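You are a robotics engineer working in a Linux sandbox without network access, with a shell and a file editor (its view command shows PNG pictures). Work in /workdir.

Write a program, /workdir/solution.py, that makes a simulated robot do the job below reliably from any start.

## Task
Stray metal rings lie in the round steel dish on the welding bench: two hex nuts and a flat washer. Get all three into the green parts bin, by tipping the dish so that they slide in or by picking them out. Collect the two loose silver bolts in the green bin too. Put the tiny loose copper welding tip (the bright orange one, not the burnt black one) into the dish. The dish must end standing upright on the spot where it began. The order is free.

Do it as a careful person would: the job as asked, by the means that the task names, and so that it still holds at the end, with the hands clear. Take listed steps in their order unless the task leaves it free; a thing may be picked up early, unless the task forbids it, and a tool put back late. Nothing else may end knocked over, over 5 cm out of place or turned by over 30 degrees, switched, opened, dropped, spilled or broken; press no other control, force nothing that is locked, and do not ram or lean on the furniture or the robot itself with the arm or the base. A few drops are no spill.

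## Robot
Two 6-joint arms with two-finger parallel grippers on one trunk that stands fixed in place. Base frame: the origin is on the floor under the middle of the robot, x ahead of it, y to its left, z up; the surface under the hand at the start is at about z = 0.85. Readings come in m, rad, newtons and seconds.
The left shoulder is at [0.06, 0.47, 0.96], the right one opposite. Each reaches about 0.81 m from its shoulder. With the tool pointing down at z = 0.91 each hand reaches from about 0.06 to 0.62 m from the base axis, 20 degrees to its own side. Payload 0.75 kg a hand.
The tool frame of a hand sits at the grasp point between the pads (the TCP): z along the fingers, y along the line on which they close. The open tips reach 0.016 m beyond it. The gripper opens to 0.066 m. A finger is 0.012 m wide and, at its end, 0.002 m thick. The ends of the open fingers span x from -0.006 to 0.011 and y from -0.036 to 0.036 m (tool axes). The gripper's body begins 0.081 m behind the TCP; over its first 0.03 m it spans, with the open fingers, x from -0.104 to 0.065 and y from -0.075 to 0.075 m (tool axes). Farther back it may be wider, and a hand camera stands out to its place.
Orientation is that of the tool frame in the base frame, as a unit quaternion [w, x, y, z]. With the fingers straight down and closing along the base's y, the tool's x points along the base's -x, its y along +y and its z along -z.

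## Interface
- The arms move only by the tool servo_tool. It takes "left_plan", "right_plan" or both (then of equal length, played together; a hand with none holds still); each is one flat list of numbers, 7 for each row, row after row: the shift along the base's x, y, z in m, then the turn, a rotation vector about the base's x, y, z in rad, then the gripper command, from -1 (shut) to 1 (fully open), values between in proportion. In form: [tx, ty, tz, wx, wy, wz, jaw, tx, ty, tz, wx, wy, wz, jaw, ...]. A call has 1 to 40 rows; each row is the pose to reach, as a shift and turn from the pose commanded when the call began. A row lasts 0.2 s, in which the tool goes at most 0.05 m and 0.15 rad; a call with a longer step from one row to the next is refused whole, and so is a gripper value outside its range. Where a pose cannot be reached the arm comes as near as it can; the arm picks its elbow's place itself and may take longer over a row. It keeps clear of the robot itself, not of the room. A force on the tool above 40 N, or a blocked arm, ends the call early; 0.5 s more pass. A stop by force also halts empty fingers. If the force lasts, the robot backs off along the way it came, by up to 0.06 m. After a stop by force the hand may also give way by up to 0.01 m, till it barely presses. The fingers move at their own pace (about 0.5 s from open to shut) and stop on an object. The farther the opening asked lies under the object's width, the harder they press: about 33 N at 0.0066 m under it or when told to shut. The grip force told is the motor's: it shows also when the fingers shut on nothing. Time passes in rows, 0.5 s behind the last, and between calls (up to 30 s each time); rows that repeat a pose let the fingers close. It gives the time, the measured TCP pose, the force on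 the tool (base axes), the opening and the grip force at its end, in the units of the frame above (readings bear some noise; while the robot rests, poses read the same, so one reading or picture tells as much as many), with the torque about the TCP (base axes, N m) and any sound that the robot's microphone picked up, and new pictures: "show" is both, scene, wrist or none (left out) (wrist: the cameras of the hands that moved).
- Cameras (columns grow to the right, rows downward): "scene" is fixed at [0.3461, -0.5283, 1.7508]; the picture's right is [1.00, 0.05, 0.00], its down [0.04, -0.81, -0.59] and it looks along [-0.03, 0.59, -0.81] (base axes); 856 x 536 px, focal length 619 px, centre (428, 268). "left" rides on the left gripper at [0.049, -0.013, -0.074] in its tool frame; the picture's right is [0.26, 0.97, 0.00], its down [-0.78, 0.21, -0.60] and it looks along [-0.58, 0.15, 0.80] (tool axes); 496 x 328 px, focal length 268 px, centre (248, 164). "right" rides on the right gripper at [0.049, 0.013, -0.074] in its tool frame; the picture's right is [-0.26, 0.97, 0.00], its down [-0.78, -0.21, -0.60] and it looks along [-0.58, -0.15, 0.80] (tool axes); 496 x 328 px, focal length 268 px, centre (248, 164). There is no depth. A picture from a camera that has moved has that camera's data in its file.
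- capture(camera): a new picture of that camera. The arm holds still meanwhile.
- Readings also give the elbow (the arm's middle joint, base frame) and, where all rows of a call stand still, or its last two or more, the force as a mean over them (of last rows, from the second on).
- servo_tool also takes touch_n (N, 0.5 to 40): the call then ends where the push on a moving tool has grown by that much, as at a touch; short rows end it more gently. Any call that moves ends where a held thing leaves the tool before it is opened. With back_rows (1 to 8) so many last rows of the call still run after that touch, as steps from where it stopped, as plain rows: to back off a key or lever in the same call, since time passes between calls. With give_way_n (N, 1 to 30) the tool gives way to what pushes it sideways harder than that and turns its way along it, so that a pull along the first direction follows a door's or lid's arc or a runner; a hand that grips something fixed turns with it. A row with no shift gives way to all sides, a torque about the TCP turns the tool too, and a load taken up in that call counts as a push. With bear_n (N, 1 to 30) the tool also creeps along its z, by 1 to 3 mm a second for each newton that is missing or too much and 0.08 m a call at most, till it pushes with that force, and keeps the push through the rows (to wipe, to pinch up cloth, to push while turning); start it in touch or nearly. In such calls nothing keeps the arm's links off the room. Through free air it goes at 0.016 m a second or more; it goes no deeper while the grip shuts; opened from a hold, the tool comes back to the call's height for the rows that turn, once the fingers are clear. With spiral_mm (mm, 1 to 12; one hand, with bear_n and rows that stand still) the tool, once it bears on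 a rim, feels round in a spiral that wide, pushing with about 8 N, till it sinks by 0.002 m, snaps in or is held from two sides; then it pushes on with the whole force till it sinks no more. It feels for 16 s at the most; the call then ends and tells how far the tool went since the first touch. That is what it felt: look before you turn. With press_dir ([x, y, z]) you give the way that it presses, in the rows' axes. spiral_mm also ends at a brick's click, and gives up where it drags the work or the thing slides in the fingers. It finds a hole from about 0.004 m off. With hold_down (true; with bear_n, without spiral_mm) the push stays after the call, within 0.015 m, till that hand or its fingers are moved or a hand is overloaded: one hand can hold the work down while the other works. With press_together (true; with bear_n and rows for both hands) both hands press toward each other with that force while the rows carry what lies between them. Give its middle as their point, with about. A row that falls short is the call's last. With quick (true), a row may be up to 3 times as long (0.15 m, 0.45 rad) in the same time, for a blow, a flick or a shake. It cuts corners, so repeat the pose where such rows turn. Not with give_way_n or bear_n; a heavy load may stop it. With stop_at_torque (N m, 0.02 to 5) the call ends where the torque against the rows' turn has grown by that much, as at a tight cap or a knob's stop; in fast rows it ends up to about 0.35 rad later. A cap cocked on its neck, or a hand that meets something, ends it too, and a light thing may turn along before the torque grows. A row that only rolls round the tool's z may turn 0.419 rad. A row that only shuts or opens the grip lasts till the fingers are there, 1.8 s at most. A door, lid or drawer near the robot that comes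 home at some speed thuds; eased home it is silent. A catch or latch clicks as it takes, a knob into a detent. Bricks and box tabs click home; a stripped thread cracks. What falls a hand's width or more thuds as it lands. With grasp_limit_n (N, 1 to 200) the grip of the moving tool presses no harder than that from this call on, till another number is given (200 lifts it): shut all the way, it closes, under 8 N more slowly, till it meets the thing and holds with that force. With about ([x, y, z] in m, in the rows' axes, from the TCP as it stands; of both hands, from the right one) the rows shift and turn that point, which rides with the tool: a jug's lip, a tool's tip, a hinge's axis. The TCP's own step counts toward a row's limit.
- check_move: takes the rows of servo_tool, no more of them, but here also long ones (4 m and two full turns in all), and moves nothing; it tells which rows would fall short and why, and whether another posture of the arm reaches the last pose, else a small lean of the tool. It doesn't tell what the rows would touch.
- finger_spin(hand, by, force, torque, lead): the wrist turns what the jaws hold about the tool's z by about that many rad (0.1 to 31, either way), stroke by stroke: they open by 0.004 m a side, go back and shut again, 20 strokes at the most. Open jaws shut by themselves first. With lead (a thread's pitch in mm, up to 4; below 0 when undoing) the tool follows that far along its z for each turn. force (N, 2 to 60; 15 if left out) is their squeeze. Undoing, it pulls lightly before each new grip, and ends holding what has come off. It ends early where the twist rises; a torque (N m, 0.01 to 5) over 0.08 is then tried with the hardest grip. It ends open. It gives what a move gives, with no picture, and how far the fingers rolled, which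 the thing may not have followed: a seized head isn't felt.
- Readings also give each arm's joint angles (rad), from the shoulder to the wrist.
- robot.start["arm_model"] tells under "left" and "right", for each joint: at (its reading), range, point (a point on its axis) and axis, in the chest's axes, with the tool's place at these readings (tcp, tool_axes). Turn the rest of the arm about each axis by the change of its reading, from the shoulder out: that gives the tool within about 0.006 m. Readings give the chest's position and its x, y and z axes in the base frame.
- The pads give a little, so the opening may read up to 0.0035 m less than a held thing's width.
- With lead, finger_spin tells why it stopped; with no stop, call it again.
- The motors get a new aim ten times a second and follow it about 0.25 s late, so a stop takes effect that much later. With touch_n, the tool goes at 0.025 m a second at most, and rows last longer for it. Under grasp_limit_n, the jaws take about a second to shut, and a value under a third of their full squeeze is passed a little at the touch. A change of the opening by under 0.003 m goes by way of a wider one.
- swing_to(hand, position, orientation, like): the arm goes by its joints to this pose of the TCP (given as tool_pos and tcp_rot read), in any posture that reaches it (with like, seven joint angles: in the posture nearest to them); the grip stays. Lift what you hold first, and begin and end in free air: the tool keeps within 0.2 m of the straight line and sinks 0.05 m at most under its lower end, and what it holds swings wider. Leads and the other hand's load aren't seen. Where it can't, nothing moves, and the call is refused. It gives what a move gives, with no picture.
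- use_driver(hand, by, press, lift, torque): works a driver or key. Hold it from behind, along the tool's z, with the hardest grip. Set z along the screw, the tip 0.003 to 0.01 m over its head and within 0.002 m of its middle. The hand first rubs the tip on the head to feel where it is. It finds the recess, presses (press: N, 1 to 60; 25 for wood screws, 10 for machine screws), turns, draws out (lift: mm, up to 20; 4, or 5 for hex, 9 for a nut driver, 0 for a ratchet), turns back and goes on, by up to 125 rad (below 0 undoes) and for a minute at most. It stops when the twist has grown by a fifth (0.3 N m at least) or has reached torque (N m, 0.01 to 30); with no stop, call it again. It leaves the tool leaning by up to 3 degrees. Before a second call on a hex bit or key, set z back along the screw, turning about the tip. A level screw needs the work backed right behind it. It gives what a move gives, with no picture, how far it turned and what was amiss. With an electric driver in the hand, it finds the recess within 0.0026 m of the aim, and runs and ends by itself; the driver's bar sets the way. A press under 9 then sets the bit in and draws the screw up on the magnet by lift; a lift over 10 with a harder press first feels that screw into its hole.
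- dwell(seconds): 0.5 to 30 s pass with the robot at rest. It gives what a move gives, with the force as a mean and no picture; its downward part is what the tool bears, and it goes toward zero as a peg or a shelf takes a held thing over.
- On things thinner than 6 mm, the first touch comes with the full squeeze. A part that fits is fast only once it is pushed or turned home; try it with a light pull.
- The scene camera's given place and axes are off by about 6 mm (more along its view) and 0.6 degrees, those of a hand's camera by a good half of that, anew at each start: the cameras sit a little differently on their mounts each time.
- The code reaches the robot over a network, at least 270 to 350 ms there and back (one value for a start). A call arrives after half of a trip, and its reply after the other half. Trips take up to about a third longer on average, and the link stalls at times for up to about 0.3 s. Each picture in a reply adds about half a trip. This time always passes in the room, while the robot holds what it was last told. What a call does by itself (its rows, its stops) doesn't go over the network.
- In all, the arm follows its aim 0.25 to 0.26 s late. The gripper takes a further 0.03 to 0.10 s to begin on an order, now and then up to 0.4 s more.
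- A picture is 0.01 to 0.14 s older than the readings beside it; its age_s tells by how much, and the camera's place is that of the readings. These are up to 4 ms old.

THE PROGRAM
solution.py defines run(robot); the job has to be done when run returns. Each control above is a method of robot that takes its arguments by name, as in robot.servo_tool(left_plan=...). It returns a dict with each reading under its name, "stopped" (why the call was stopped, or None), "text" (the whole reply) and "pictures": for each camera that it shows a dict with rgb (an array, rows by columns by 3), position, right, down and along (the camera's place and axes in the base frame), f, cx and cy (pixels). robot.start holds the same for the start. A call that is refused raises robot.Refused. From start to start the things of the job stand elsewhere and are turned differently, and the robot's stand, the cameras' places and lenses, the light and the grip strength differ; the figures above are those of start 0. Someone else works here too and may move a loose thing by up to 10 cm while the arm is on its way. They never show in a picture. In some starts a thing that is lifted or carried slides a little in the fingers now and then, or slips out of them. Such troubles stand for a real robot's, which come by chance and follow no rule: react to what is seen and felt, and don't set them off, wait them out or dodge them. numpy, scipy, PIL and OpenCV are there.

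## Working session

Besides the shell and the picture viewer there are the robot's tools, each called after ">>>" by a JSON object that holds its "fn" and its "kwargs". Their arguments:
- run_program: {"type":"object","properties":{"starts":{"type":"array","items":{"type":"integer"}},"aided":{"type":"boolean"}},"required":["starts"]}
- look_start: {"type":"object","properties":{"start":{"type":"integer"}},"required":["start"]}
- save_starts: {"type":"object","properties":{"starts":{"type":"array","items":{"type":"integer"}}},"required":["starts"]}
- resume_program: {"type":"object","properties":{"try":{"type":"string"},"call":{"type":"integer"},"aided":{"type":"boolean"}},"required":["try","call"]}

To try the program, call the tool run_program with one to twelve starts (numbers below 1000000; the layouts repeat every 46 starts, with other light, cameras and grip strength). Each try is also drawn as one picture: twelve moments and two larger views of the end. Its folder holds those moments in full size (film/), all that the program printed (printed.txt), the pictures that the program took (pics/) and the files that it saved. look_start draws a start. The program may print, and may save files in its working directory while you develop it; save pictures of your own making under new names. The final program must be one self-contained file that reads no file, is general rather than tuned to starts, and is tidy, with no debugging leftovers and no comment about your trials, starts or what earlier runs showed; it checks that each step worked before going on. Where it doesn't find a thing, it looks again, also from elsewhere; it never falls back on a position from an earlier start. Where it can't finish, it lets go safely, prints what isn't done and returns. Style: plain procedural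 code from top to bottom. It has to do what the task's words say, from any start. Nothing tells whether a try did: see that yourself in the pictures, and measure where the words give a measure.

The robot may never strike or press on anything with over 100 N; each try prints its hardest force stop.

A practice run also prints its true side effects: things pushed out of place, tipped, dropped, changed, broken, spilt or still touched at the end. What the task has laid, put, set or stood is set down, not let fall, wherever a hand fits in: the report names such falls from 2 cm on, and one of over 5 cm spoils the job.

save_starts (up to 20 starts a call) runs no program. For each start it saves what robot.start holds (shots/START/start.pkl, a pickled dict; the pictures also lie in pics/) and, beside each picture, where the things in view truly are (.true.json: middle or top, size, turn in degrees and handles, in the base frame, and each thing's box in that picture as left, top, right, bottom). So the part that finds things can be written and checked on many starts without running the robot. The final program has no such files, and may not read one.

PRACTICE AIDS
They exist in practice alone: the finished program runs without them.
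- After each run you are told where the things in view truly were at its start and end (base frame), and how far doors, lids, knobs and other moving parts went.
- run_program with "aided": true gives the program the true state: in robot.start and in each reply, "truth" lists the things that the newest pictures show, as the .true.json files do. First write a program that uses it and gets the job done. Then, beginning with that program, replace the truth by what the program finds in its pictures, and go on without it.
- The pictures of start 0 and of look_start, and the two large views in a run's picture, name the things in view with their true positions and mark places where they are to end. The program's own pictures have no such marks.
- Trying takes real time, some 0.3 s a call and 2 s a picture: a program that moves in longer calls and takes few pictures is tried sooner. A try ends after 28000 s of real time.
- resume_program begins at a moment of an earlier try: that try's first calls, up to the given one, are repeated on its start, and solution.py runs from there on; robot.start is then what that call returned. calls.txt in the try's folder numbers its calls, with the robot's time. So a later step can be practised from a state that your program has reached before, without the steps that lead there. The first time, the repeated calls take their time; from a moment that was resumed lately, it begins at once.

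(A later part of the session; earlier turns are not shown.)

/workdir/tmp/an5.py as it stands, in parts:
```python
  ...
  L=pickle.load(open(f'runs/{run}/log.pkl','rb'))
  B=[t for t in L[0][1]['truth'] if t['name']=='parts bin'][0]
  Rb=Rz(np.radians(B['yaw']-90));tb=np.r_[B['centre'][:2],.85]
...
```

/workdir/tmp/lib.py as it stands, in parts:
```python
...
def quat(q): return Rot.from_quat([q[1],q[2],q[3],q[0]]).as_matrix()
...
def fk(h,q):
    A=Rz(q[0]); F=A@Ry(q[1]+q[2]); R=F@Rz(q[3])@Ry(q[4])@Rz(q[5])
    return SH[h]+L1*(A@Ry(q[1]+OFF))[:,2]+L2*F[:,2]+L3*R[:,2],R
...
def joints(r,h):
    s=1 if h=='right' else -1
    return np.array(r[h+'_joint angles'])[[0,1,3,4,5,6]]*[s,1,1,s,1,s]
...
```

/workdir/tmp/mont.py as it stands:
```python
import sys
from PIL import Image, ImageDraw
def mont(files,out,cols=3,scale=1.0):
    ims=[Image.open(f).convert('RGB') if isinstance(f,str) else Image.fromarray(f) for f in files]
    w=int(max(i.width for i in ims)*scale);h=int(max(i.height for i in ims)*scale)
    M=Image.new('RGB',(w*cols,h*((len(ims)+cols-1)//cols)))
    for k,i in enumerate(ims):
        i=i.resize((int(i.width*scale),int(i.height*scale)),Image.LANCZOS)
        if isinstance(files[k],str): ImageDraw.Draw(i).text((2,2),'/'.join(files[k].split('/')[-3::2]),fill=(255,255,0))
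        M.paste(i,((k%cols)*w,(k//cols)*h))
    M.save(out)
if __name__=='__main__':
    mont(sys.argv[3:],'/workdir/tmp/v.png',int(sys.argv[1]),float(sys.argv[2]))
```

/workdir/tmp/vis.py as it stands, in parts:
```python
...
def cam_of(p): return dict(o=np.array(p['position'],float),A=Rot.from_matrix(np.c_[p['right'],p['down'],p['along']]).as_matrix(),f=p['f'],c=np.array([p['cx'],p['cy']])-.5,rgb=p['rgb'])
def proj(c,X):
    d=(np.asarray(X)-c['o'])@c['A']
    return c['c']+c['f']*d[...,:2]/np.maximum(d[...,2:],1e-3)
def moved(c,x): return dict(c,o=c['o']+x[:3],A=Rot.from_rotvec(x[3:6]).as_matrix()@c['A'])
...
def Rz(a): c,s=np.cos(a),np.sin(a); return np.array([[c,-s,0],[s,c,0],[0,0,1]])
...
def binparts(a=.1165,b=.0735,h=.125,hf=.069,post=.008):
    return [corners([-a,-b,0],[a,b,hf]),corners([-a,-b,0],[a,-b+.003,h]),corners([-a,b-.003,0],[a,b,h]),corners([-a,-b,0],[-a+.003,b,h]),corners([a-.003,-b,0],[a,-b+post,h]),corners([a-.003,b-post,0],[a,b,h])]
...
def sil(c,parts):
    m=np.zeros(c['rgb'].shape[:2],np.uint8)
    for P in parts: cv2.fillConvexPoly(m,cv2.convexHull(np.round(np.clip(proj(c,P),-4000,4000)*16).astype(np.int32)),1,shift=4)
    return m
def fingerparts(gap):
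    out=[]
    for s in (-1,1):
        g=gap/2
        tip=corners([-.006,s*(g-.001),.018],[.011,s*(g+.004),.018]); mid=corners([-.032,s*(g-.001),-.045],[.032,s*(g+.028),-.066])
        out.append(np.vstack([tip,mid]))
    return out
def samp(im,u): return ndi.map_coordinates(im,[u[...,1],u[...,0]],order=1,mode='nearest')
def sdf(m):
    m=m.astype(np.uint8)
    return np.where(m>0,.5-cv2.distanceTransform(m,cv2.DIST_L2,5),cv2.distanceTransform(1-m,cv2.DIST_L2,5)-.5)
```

View /workdir/tmp/v.png

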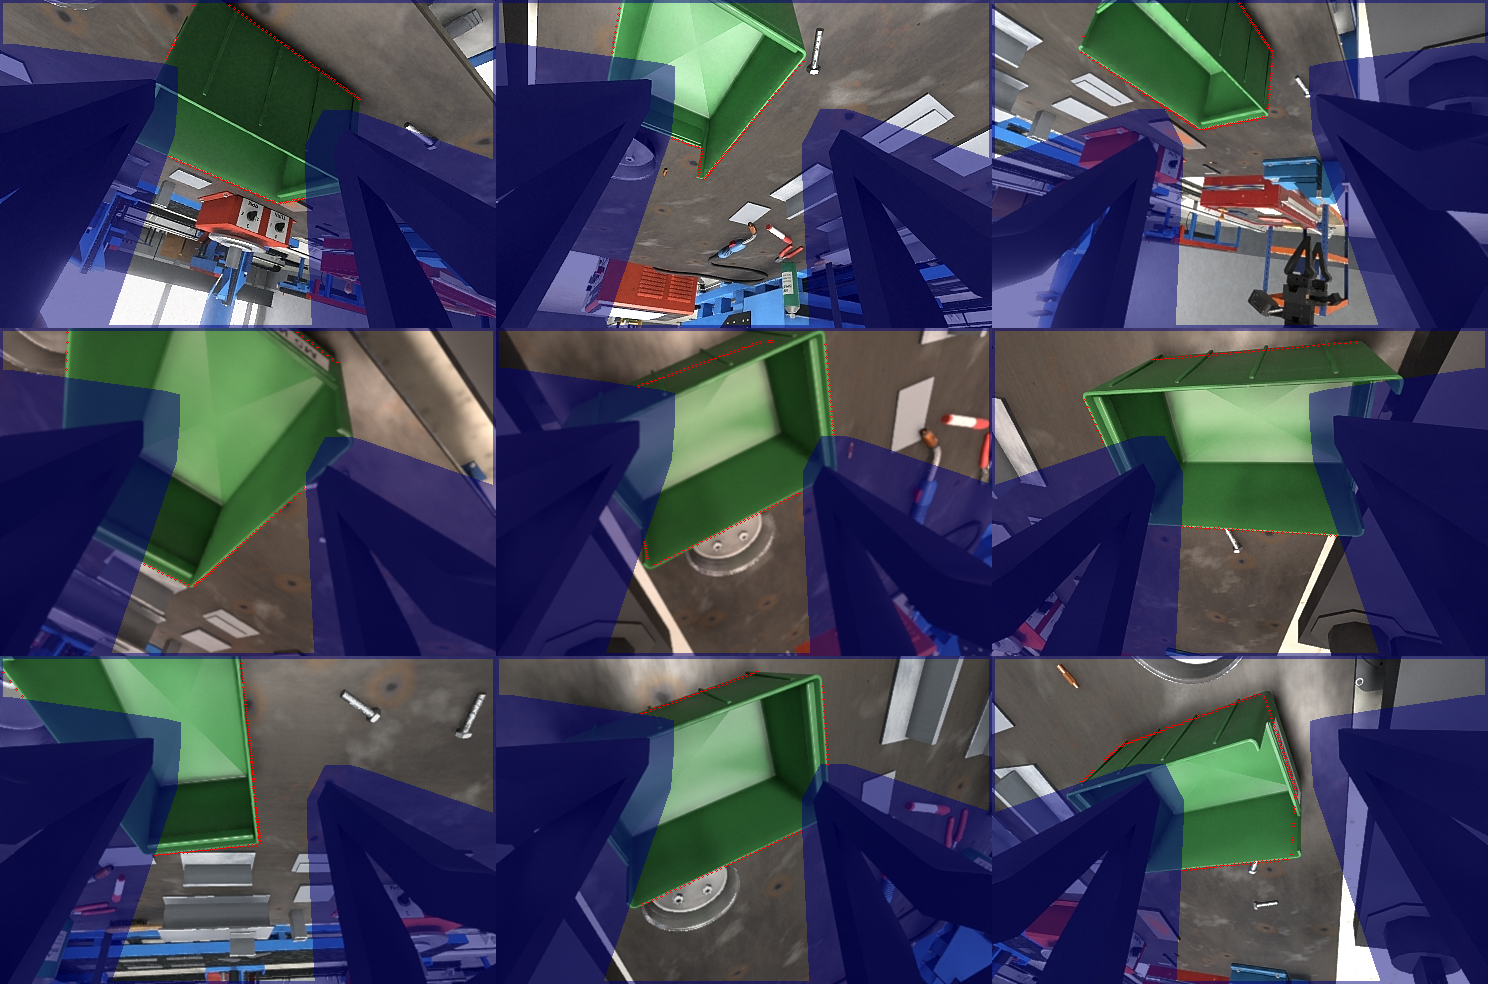

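```bash
cd /workdir; cat > tmp/an6.py <<'E'
import pickle,sys
sys.path.insert(0,'tmp')
from vis import *
from lib import fk
np.set_printoptions(suppress=True,linewidth=200)
O=pickle.load(open('tmp/poses.pkl','rb'))
P0=np.diag(1/np.r_[[.015]*3,[.08]*3]**2)
def pred(o,x,mode):
    p0,R0=fk(o['h'],o['q']);p1,R1=fk(o['h'],o['q']+x[:6]);dR=R1@R0.T
    if mode=='none': p1=p0;dR=np.eye(3)
    if mode=='world': p1=p0+x[3:6]*.2;dR=Rot.from_rotvec(x[:3]).as_matrix()
    if mode=='joint+t': p1=p1+x[9:12]
    if mode=='jointrot+t': p1=p0+x[9:12]
    if mode=='joint+tool': p1=p1+R0@x[9:12]
    return np.r_[o['t']+p1-p0+dR@(o['o']-o['t'])+o['R']@x[6:9]-o['o'],Rot.from_matrix(dR).as_rotvec()]
for run in sorted({o['run'] for o in O}):
  for h in ('left','right'):
    D=[o for o in O if o['run']==run and o['h']==h and o['rms']<.6]
    for o in D:
        I=np.linalg.inv(o['cov']);J=I-P0*.999;o['xm']=np.linalg.solve(J,I@o['x']);o['W']=np.linalg.cholesky(J).T
    for mode in ('none','world','joint','joint+t','jointrot+t','joint+tool'):
        f=lambda x: np.concatenate([o['W']@(pred(o,x,mode)-o['xm']) for o in D]+[x[:6]/.05,x[6:9]/.003,x[9:]/.02])
        s=least_squares(f,np.zeros(12),x_scale=.01,loss='soft_l1')
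        print(run,h,len(D),f'{mode:11s} cost/n {s.cost/len(D):5.1f}',np.round(np.degrees(s.x[:6]),1),np.round(s.x[6:]*1e3,1))
E
python3 tmp/an6.py
```

```text
005_start23 left 19 none        cost/n  28.8 [0. 0. 0. 0. 0. 0.] [7.2 3.2 3.7 0.  0.  0. ]
005_start23 left 19 world       cost/n  14.6 [-1.5  1.6 -1.6  0.2  2.6 -1. ] [ 4.4  1.9 -0.3  0.   0.   0. ]
005_start23 left 19 joint       cost/n   6.6 [ 0.7  0.5 -0.  -1.7  0.9  2.7] [ 3.4  4.  -2.3  0.   0.   0. ]
005_start23 left 19 joint+t     cost/n   6.2 [ 0.7  0.8  0.6 -1.7  0.1  2.9] [ 3.2  3.4  0.4 -0.9  3.3  8.5]
005_start23 left 19 jointrot+t  cost/n   6.7 [ 1.   0.4  0.4 -2.3  0.2  3.4] [ 3.5  3.2 -0.5  0.4  5.6 -3. ]
005_start23 left 19 joint+tool  cost/n   6.5 [ 0.7  0.5 -0.  -1.7  0.9  2.7] [ 0.1  0.1 -0.1  3.4  4.  -2.4]
005_start23 right 21 none        cost/n  54.7 [0. 0. 0. 0. 0. 0.] [-9.3  3.9  5.7  0.   0.   0. ]
005_start23 right 21 world       cost/n  20.1 [ 3.5  4.4 -0.7 -1.3 -4.2  3.2] [-3.8 -0.8 18.5  0.   0.   0. ]
005_start23 right 21 joint       cost/n   5.6 [-1.8  0.   0.1  4.   1.5 -0.6] [-1.5 -0.1  3.5  0.   0.   0. ]
005_start23 right 21 joint+t     cost/n   5.4 [-1.5  0.4 -0.1  4.   1.3 -0.3] [-1.8  0.   5.   0.5 -2.9  2.9]
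005_start23 right 21 jointrot+t  cost/n   9.3 [-2.5 -1.  -1.   5.5  3.7 -1.1] [-1.8  0.9  9.   1.2 -7.8  3.7]
005_start23 right 21 joint+tool  cost/n   5.6 [-1.8  0.   0.1  4.   1.5 -0.6] [-0.   0.1 -0.  -1.5 -0.2  3.7]
005_start34 left 22 none        cost/n  38.3 [0. 0. 0. 0. 0. 0.] [16.6  9.9  0.9  0.   0.   0. ]
005_start34 left 22 world       cost/n  10.9 [ 3.   0.7  0.9 -0.2  0.9 -0.7] [ 0.9  4.6 -3.6  0.   0.   0. ]
005_start34 left 22 joint       cost/n   4.7 [-0.1  0.1  0.5  1.6  1.1 -1.7] [ 1.8  3.2 -3.9  0.   0.   0. ]
005_start34 left 22 joint+t     cost/n   4.2 [-0.1  0.6  0.5  1.7  1.3 -1.6] [ 1.9  3.1 -4.4  1.3 -3.   5.4]
005_start34 left 22 jointrot+t  cost/n   4.8 [-0.5  0.6  0.6  2.   1.3 -2. ] [ 1.3  3.2 -2.6  1.7  3.1 -2.6]
005_start34 left 22 joint+tool  cost/n   4.7 [-0.1  0.1  0.5  1.6  1.  -1.7] [ 0.1  0.1  0.   1.8  3.1 -4.1]
005_start34 right 22 none        cost/n  19.2 [0. 0. 0. 0. 0. 0.] [-8.1  1.4  1.7  0.   0.   0. ]
005_start34 right 22 world       cost/n   9.5 [ 1.8  2.   0.5  0.6 -0.9 -0.4] [-4.3 -2.9  1.9  0.   0.   0. ]
005_start34 right 22 joint       cost/n   4.4 [-0.5  0.2  0.3  1.7 -0.3 -0.9] [-4.1 -3.8 -0.4  0.   0.   0. ]
005_start34 right 22 joint+t     cost/n   4.2 [-0.3  0.4 -0.   1.7 -0.4 -0.7] [-4.  -3.8  0.9  0.3 -3.6  0.5]
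005_start34 right 22 jointrot+t  cost/n   5.1 [-0.9  0.3  0.3  2.3 -0.7 -1.4] [-3.9 -3.7  1.3 -0.5 -1.  -2.2]
005_start34 right 22 joint+tool  cost/n   4.4 [-0.5  0.2  0.3  1.7 -0.3 -0.9] [-0.1 -0.1 -0.2 -4.  -3.8 -0.2]
005_start7 left 20 none        cost/n  69.2 [0. 0. 0. 0. 0. 0.] [ 2.  12.8  8.1  0.   0.   0. ]
005_start7 left 20 world       cost/n  34.7 [ 3.6 -5.3  1.3 -1.4 -0.6  2.7] [ 0.5 -0.4 16.3  0.   0.   0. ]
005_start7 left 20 joint       cost/n   4.8 [-1.8 -0.2  0.4  4.9 -0.2 -3.1] [-3.2  0.4  8.3  0.   0.   0. ]
005_start7 left 20 joint+t     cost/n   4.3 [-1.  -0.   0.1  4.9  0.2 -2.6] [-3.1  0.7  5.5 -2.3 -5.3 -3.4]
005_start7 left 20 jointrot+t  cost/n  10.4 [-3.1  0.   0.   6.6  0.3 -4.1] [-3.4  1.8  6.8 -1.5 -2.  -1.3]
005_start7 left 20 joint+tool  cost/n   4.7 [-1.8 -0.2  0.4  4.9 -0.3 -3.1] [-0.  -0.1  0.2 -3.2  0.6  8.3]
005_start7 right 19 none        cost/n  19.9 [0. 0. 0. 0. 0. 0.] [-0.6  2.7 -9.   0.   0.   0. ]
005_start7 right 19 world       cost/n   8.7 [ 1.6 -0.1 -0.4  0.2  1.6 -1.7] [  6.7   3.1 -12.9   0.    0.    0. ]
005_start7 right 19 joint       cost/n   5.2 [ 0.4  0.2 -0.2 -0.  -1.2  1.2] [ 5.9  4.  -6.6  0.   0.   0. ]
005_start7 right 19 joint+t     cost/n   4.6 [ 0.8  0.1  0.4  0.1 -2.1  1.3] [ 4.5  3.6 -1.8  1.8 -8.1  4.4]
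005_start7 right 19 jointrot+t  cost/n   5.0 [ 0.9  0.7  0.7  0.3 -3.2  1.3] [ 5.4  3.4 -3.2 -0.1  0.5  2. ]
005_start7 right 19 joint+tool  cost/n   5.1 [ 0.4  0.2 -0.2 -0.  -1.2  1.2] [ 0.1  0.  -0.2  5.8  4.1 -6.8]
```

```bash
cd /workdir; cat > tmp/an7.py <<'E'
import pickle,sys
sys.path.insert(0,'tmp')
from vis import *
from lib import quat,joints,fk
from mont import mont
ims=[];M={'left':[],'right':[]}
for s in range(36):
    r=pickle.load(open(f'shots/{s}/start.pkl','rb'))
    for h in ('left','right'):
        c=cam_of(r['pictures'][h]);R=quat(r[h+'_tcp_rot']);t=np.array(r[h+'_tool_pos'])
        M[h].append(np.r_[R.T@(c['o']-t),Rot.from_matrix(R.T@c['A']).as_rotvec(),c['f']])
        if s in(0,1,4,7,13,27):
            im=cv2.resize((255*(c['rgb'][55:195,120:380]/255)**.6).astype(np.uint8),None,fx=2.4,fy=2.4,interpolation=cv2.INTER_CUBIC)
            g=r[h+'_finger_gap']/2
            for sg in(-1,1):
                for X in ([.0085,sg*g,.016],[.0085,sg*(g+.002),.016],[-.0035,sg*g,.016]):
                    u=(proj(c,t+R@X)-[120,55]+.5)*2.4-.5;cv2.circle(im,tuple(np.round(u).astype(int).tolist()),2,(255,0,0))
            ims.append(im)
for h in M: print(np.round(np.mean(M[h],0),4),np.round(np.std(M[h],0),4))
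mont(ims,'tmp/v.png')
L=pickle.load(open('runs/005_start7/log.pkl','rb'))
E=np.array([np.r_[fk(h,joints(r,h))[0]-r[h+'_tool_pos'],Rot.from_matrix(fk(h,joints(r,h))[1]@quat(r[h+'_tcp_rot']).T).as_rotvec()] for _,r,_ in L for h in M])
print(np.round(E.mean(0),4),np.round(E.std(0),4))
E
python3 tmp/an7.py
```

```text
[ 4.8600e-02 -1.2800e-02 -7.3600e-02 -5.4370e-01 -4.1870e-01  1.2642e+00
  2.6750e+02] [0.0004 0.0004 0.0003 0.0015 0.0011 0.0012 0.    ]
[ 4.8600e-02  1.2900e-02 -7.4000e-02 -4.4800e-01 -5.8290e-01  1.7592e+00
  2.6750e+02] [0.0006 0.0004 0.0003 0.0013 0.0014 0.0009 0.    ]
[-0.     -0.      0.     -0.      0.0005  0.0001] [0.0003 0.0002 0.0003 0.0012 0.0014 0.0012]
```

View /workdir/tmp/v.png

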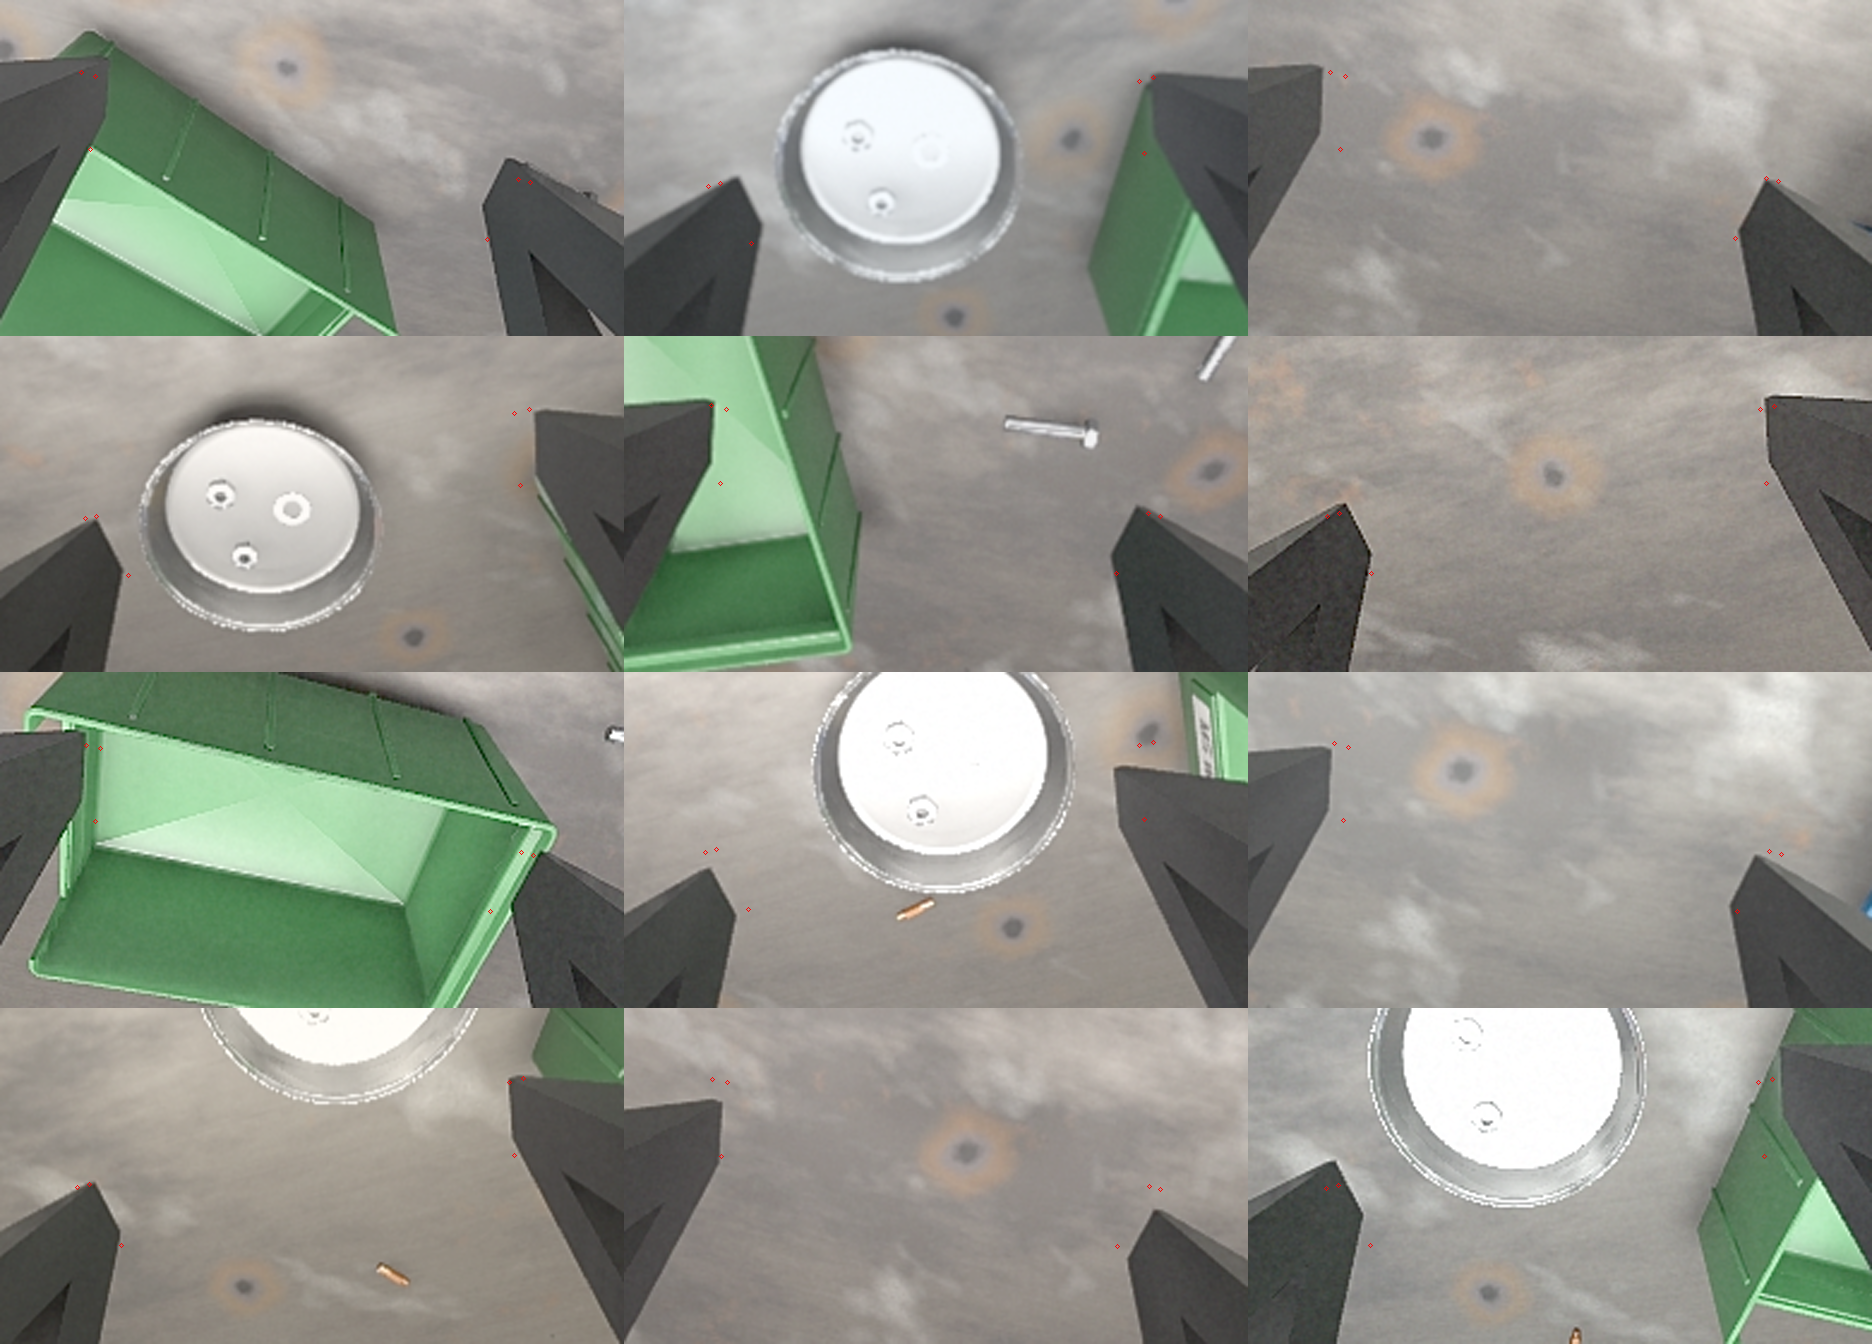

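```bash
cd /workdir; cat > tmp/an8.py <<'E'
import pickle,sys
sys.path.insert(0,'tmp')
from vis import *
from lib import quat,joints,fk
np.set_printoptions(suppress=True,linewidth=200)
def model(m,g):
    a,b,t,kx,ky,kb,kyb,g0=m;P=[];T=[]
    for s in(-1,1):
        d=np.linspace(.002,.026,12)[:,None]
        for p,v,k in(([a,s*(g+g0+t),.016],[kx,s*ky,-1],d),([a,s*(g+g0),.016],[b-a,0,0],np.linspace(.15,.85,8)[:,None]),([b,s*(g+g0),.016],[-kb,s*kyb,-1],d)):
            P.append(p+k*v);T.append(np.tile(np.array(v)/np.linalg.norm(v)*s*(-1 if len(P)%3==1 else 1),(len(k),1)))
    return np.vstack(P),np.vstack(T)
def normals(c,P,T):
    u=proj(c,P);t=proj(c,P+1e-4*T)-u;t/=np.linalg.norm(t,axis=1)[:,None];return u,np.c_[-t[:,1],t[:,0]]
def edge(im,u,n,r):
    s=np.arange(-r,r+.01,.1);U=u[:,None]+s[:,None]*n[:,None]
    g=samp(im,U+n[:,None])-samp(im,U-n[:,None]);g=ndi.gaussian_filter1d(g,5,axis=1);k=g.argmax(1)
    return u+s[k][:,None]*n,g.max(1)
C=[]
for s in range(36):
    r=pickle.load(open(f'shots/{s}/start.pkl','rb'))
    for h in ('left','right'):
        c=cam_of(r['pictures'][h]);R=quat(r[h+'_tcp_rot']);t=np.array(r[h+'_tool_pos'])
        c['o']=R.T@(c['o']-t);c['A']=R.T@c['A'];c['g']=r[h+'_finger_gap']/2;c['id']=(s,h)
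        c['im']=cv2.GaussianBlur(c['rgb'].max(2).astype(np.float32),(0,0),.8);C.append(c)
m=np.array([.008,-.001,.001,.3,.42,.38,0,0])
G=np.stack(np.meshgrid(*[np.arange(-.012,.0121,.001)]*3),-1).reshape(-1,3)
for it in range(3):
    for c in C:
        P,T=model(m,c['g']);u,n=normals(c,P,T)
        if it<2:
            U=proj(c,P[None]-G[:,None]);lg=np.log(c['im']+10)
            sc=np.clip(samp(lg,U+2*n)-samp(lg,U-2*n),-.3,.5).mean(1);c['x']=np.r_[G[sc.argmax()],0,0,0];c['sc']=sc.max()
        u,n=normals(moved(c,c['x']),P,T);c['e'],c['w']=edge(c['im'],u,n,5 if it==0 else 3);c['n']=n
    def res(m):
        out=[]
        for c in C:
            P,T=model(m,c['g'])
            f=lambda x:np.r_[((proj(moved(c,x),P)-c['e'])*c['n']).sum(1)/.5,x[:3]/.0035,x[3:]/.006]
            x=c['x'];r=f(x);J=np.array([(f(x+1e-5*e)-r)/1e-5 for e in np.eye(6)]).T
            W=c.get('W',np.ones(len(r)));dx=-np.linalg.lstsq(J*W[:,None],r*W,rcond=None)[0];c['xn']=x+dx;c['r']=r+J@dx;out.append(c['r']*W)
        return np.concatenate(out)
    for k in range(3):
        m=least_squares(res,m,x_scale=[.001]*3+[.05]*4+[.001],max_nfev=4).x;res(m)
        for c in C: c['x']=c['xn'];c['W']=1/np.sqrt(1+c['r']**2);c['W'][-6:]=1
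    print(np.round(m,4),np.median([np.median(np.abs(c['r']))*.5 for c in C]))
X=np.array([c['x'] for c in C]);print(X.mean(0),X.std(0),np.abs(X).max(0),np.sort([round(c['sc'],2) for c in C])[:5])
for c in C:
    if c['id'][0] in(7,23,34):print(c['id'],np.round(c['x']*1e3,1))
E
time python3 tmp/an8.py
```

```text
[ 0.0085 -0.0009  0.0017  0.2129  0.3963  0.3119  0.0573 -0.0002] 0.15960681126982876
[ 0.0083 -0.0013  0.0027  0.2092  0.4142  0.3535  0.0957 -0.0002] 0.07819773573728675
[ 0.0083 -0.0013  0.0025  0.209   0.4139  0.3532  0.0958 -0.0001] 0.0746680193413934
[ 0.00000061  0.0000567   0.00020878 -0.00041026 -0.00004719  0.00033895] [0.00241803 0.0022415  0.00349651 0.002915   0.00300378 0.0034088 ] [0.00751239 0.00540048 0.00839984 0.01001124 0.00774212 0.00929754] [0.39 0.41 0.42 0.43 0.43]
(7, 'left') [-4.3  0.6  6.2  2.3  1.4 -7.5]
(7, 'right') [ 3.1  3.4 -1.8 -2.5  3.4  3.8]
(23, 'left') [ 1.9  5.   5.1  0.2 -1.7  0.5]
(23, 'right') [-1.1 -0.4  8.2 -2.3 -2.1  1.7]
(34, 'left') [-0.2  3.7 -2.3 -2.5  3.3  2.4]
(34, 'right') [-4.7 -3.1  5.5  1.6 -1.9  3.4]
real	0m37.191s
user	0m37.772s
sys	0m2.112s
```

```bash
cd /workdir; cat > tmp/an9.py <<'E'
# joint fit of bin and dish dimensions with finger-calibrated mounts
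import pickle,sys
sys.path.insert(0,'tmp')
from vis import *
from lib import quat,joints,fk
from mont import mont
np.set_printoptions(suppress=True,linewidth=200)
MO={(7,'left'):[-4.3,0.6,6.2,2.3,1.4,-7.5],(7,'right'):[3.1,3.4,-1.8,-2.5,3.4,3.8],(23,'left'):[1.9,5.,5.1,0.2,-1.7,0.5],(23,'right'):[-1.1,-0.4,8.2,-2.3,-2.1,1.7],(34,'left'):[-0.2,3.7,-2.3,-2.5,3.3,2.4],(34,'right'):[-4.7,-3.1,5.5,1.6,-1.9,3.4]}
X0={(7,'left'):[-1.8,-0.2,0.4,4.9,-0.2,-3.1],(7,'right'):[0.4,0.2,-0.2,0,-1.2,1.2],(23,'left'):[0.7,0.5,0,-1.7,0.9,2.7],(23,'right'):[-1.8,0,0.1,4,1.5,-0.6],(34,'left'):[-0.1,0.1,0.5,1.6,1.1,-1.7],(34,'right'):[-0.5,0.2,0.3,1.7,-0.3,-0.9]}
K=list(MO);V=[]
for s in (7,23,34):
  L=pickle.load(open(f'runs/005_start{s}/log.pkl','rb'))
  B=[t for t in L[0][1]['truth'] if t['name']=='parts bin'][0]
  for i,(tag,r,cmd) in enumerate(L[1:]):
    for h,p in r['pictures'].items():
        if h=='scene': continue
        c=cam_of(p);R=quat(r[h+'_tcp_rot']);t=np.array(r[h+'_tool_pos'])
        c=moved(dict(c,o=R.T@(c['o']-t),A=R.T@c['A']),np.array(MO[s,h])/1e3)
        fm=cv2.dilate(sil(c,fingerparts(r[h+'_finger_gap'])),np.ones((5,5),np.uint8))
        fm[:4]=fm[-4:]=1;fm[:,:4]=fm[:,-4:]=1
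        f=c['rgb'].astype(np.float32)
        V.append(dict(c=c,k=K.index((s,h)),h=h,q=joints(r,h),fm=fm.astype(np.float32),g=cv2.GaussianBlur(f[...,1]-(f[...,0]+f[...,2])/2,(0,0),.7),Rb=Rz(np.radians(B['yaw']-90)),tb=np.r_[B['centre'][:2],.85],truth=L[0][1]['truth']))
def cam(v,x):
    p,R=fk(v['h'],v['q']+x);return dict(v['c'],o=p+R@v['c']['o'],A=R@v['c']['A'])
def edges(m):
    af,ab,b,h,af0,ab0,b0,hf,post,rc=m;E=[]
    for s in(-1,1):
        E+=[([-ab,s*b,h],[af,s*b,h],40),([-ab0,s*b0,0],[af0,s*b0,0],40),([-ab0+rc,s*(b0-rc),0],[-ab+rc,s*(b-rc),h],22),([af0-rc,s*(b0-rc),0],[af-rc,s*(b-rc),h],22),([af,s*post,hf],[af,s*post,h],10)]
    E+=[([-ab,-b,h],[-ab,b,h],26),([af,-post,hf],[af,post,hf],24),([af0,-b0,0],[af0,b0,0],26),([-ab0,-b0,0],[-ab0,b0,0],26)]
    return np.vstack([np.linspace(u,v,n)[1:-1] for u,v,n in E]),np.vstack([np.tile(np.subtract(v,u),(n-2,1)) for u,v,n in E])
m=np.array([.1165,.1165,.0735,.125,.1165,.1165,.0735,.069,.0655,.001]);X=np.radians([X0[k] for k in K])
for it in range(4):
    P,T=edges(m)
    for v in V:
        c=cam(v,X[v['k']]);W=lambda P:P@v['Rb'].T+v['tb']
        D=sdf(sil(c,[W(p) for p in binparts(m[0],m[2],m[3],m[7],m[2]-m[8])]))
        u=proj(c,W(P));t=proj(c,W(P+1e-3*T))-u;t/=np.linalg.norm(t,axis=1)[:,None]+1e-12;n=np.c_[-t[:,1],t[:,0]]
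        n*=np.sign(samp(D,u+2*n)-samp(D,u-2*n))[:,None]
        s=np.arange(-5,5.01,.1);U=u[:,None]+s[:,None]*n[:,None]
        g=ndi.gaussian_filter1d(samp(v['g'],U-n[:,None])-samp(v['g'],U+n[:,None]),5,axis=1)
        v['keep']=(np.abs(samp(D,u))<2.5)&(samp(v['fm'],u)<.1)&(g.max(1)>5)
        v['e']=(u+s[g.argmax(1)][:,None]*n)[v['keep']];v['n']=n[v['keep']]
    def res(z):
        P,T=edges(z[:10]);X=z[10:].reshape(6,6)
        return np.concatenate([((proj(cam(v,X[v['k']]),P[v['keep']]@v['Rb'].T+v['tb'])-v['e'])*v['n']).sum(1) for v in V])
    s=least_squares(res,np.r_[m,X.ravel()],x_scale=.01,loss='soft_l1',max_nfev=8);m=s.x[:10];X=s.x[10:].reshape(6,6)
    print(np.round(m*1e3,1),np.median(np.abs(s.fun)))
print(np.round(np.degrees(X),1))
pickle.dump((V,X),open('tmp/cal.pkl','wb'))
ims=[]
for v in V:
    c=cam(v,X[v['k']]);D=np.array([t for t in v['truth'] if 'dish' in t['name']][0]['centre'])
    a=np.linspace(0,6.28,40);ring=lambda r,z:proj(c,np.c_[D[0]+r*np.cos(a),D[1]+r*np.sin(a),a*0+z])
    if samp(v['fm'],ring(.07,.892)).mean()<.3:
        u=np.round(proj(c,D)).astype(int);k=2.5;M=np.array([[k,0,-k*u[0]+200],[0,k,-k*u[1]+200]])
        im=cv2.warpAffine(c['rgb'],M,(400,400),flags=cv2.INTER_CUBIC)
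        for p in np.vstack([ring(.072,.892),ring(.06,.864)]): cv2.circle(im,tuple(np.round(M@np.r_[p,1]).astype(int).tolist()),1,(255,0,0))
        ims.append(im)
mont(ims[:8],'tmp/v.png',4)
E
time python3 tmp/an9.py
```

```text
[115.5 119.6  75.1 121.9 112.6 117.2  72.7  64.9  63.5   1.4] 0.5716024780781674
[114.2 121.2  75.2 122.4 110.6 118.3  72.3  66.   63.2   1.6] 0.4430274558846187
[114.4 121.4  75.3 122.4 110.9 118.7  72.1  66.2  63.2   1.9] 0.433623571257187
[114.4 121.6  75.3 122.5 110.8 119.1  72.1  66.4  63.2   2.1] 0.42562275617687767
[[-1.4  0.1  0.4  4.6 -0.1 -2.5]
 [ 0.6 -0.1  0.1  0.1 -1.8  1. ]
 [ 1.2  0.1  0.1 -1.9  0.9  3.3]
 [-2.  -0.7  0.7  4.1  0.8 -0.9]
 [ 0.1  0.4  0.   1.5  1.3 -1.6]
 [-0.6 -0.3  0.4  1.6 -0.4 -1.1]]
real	0m14.192s
user	0m15.516s
sys	0m1.118s
```

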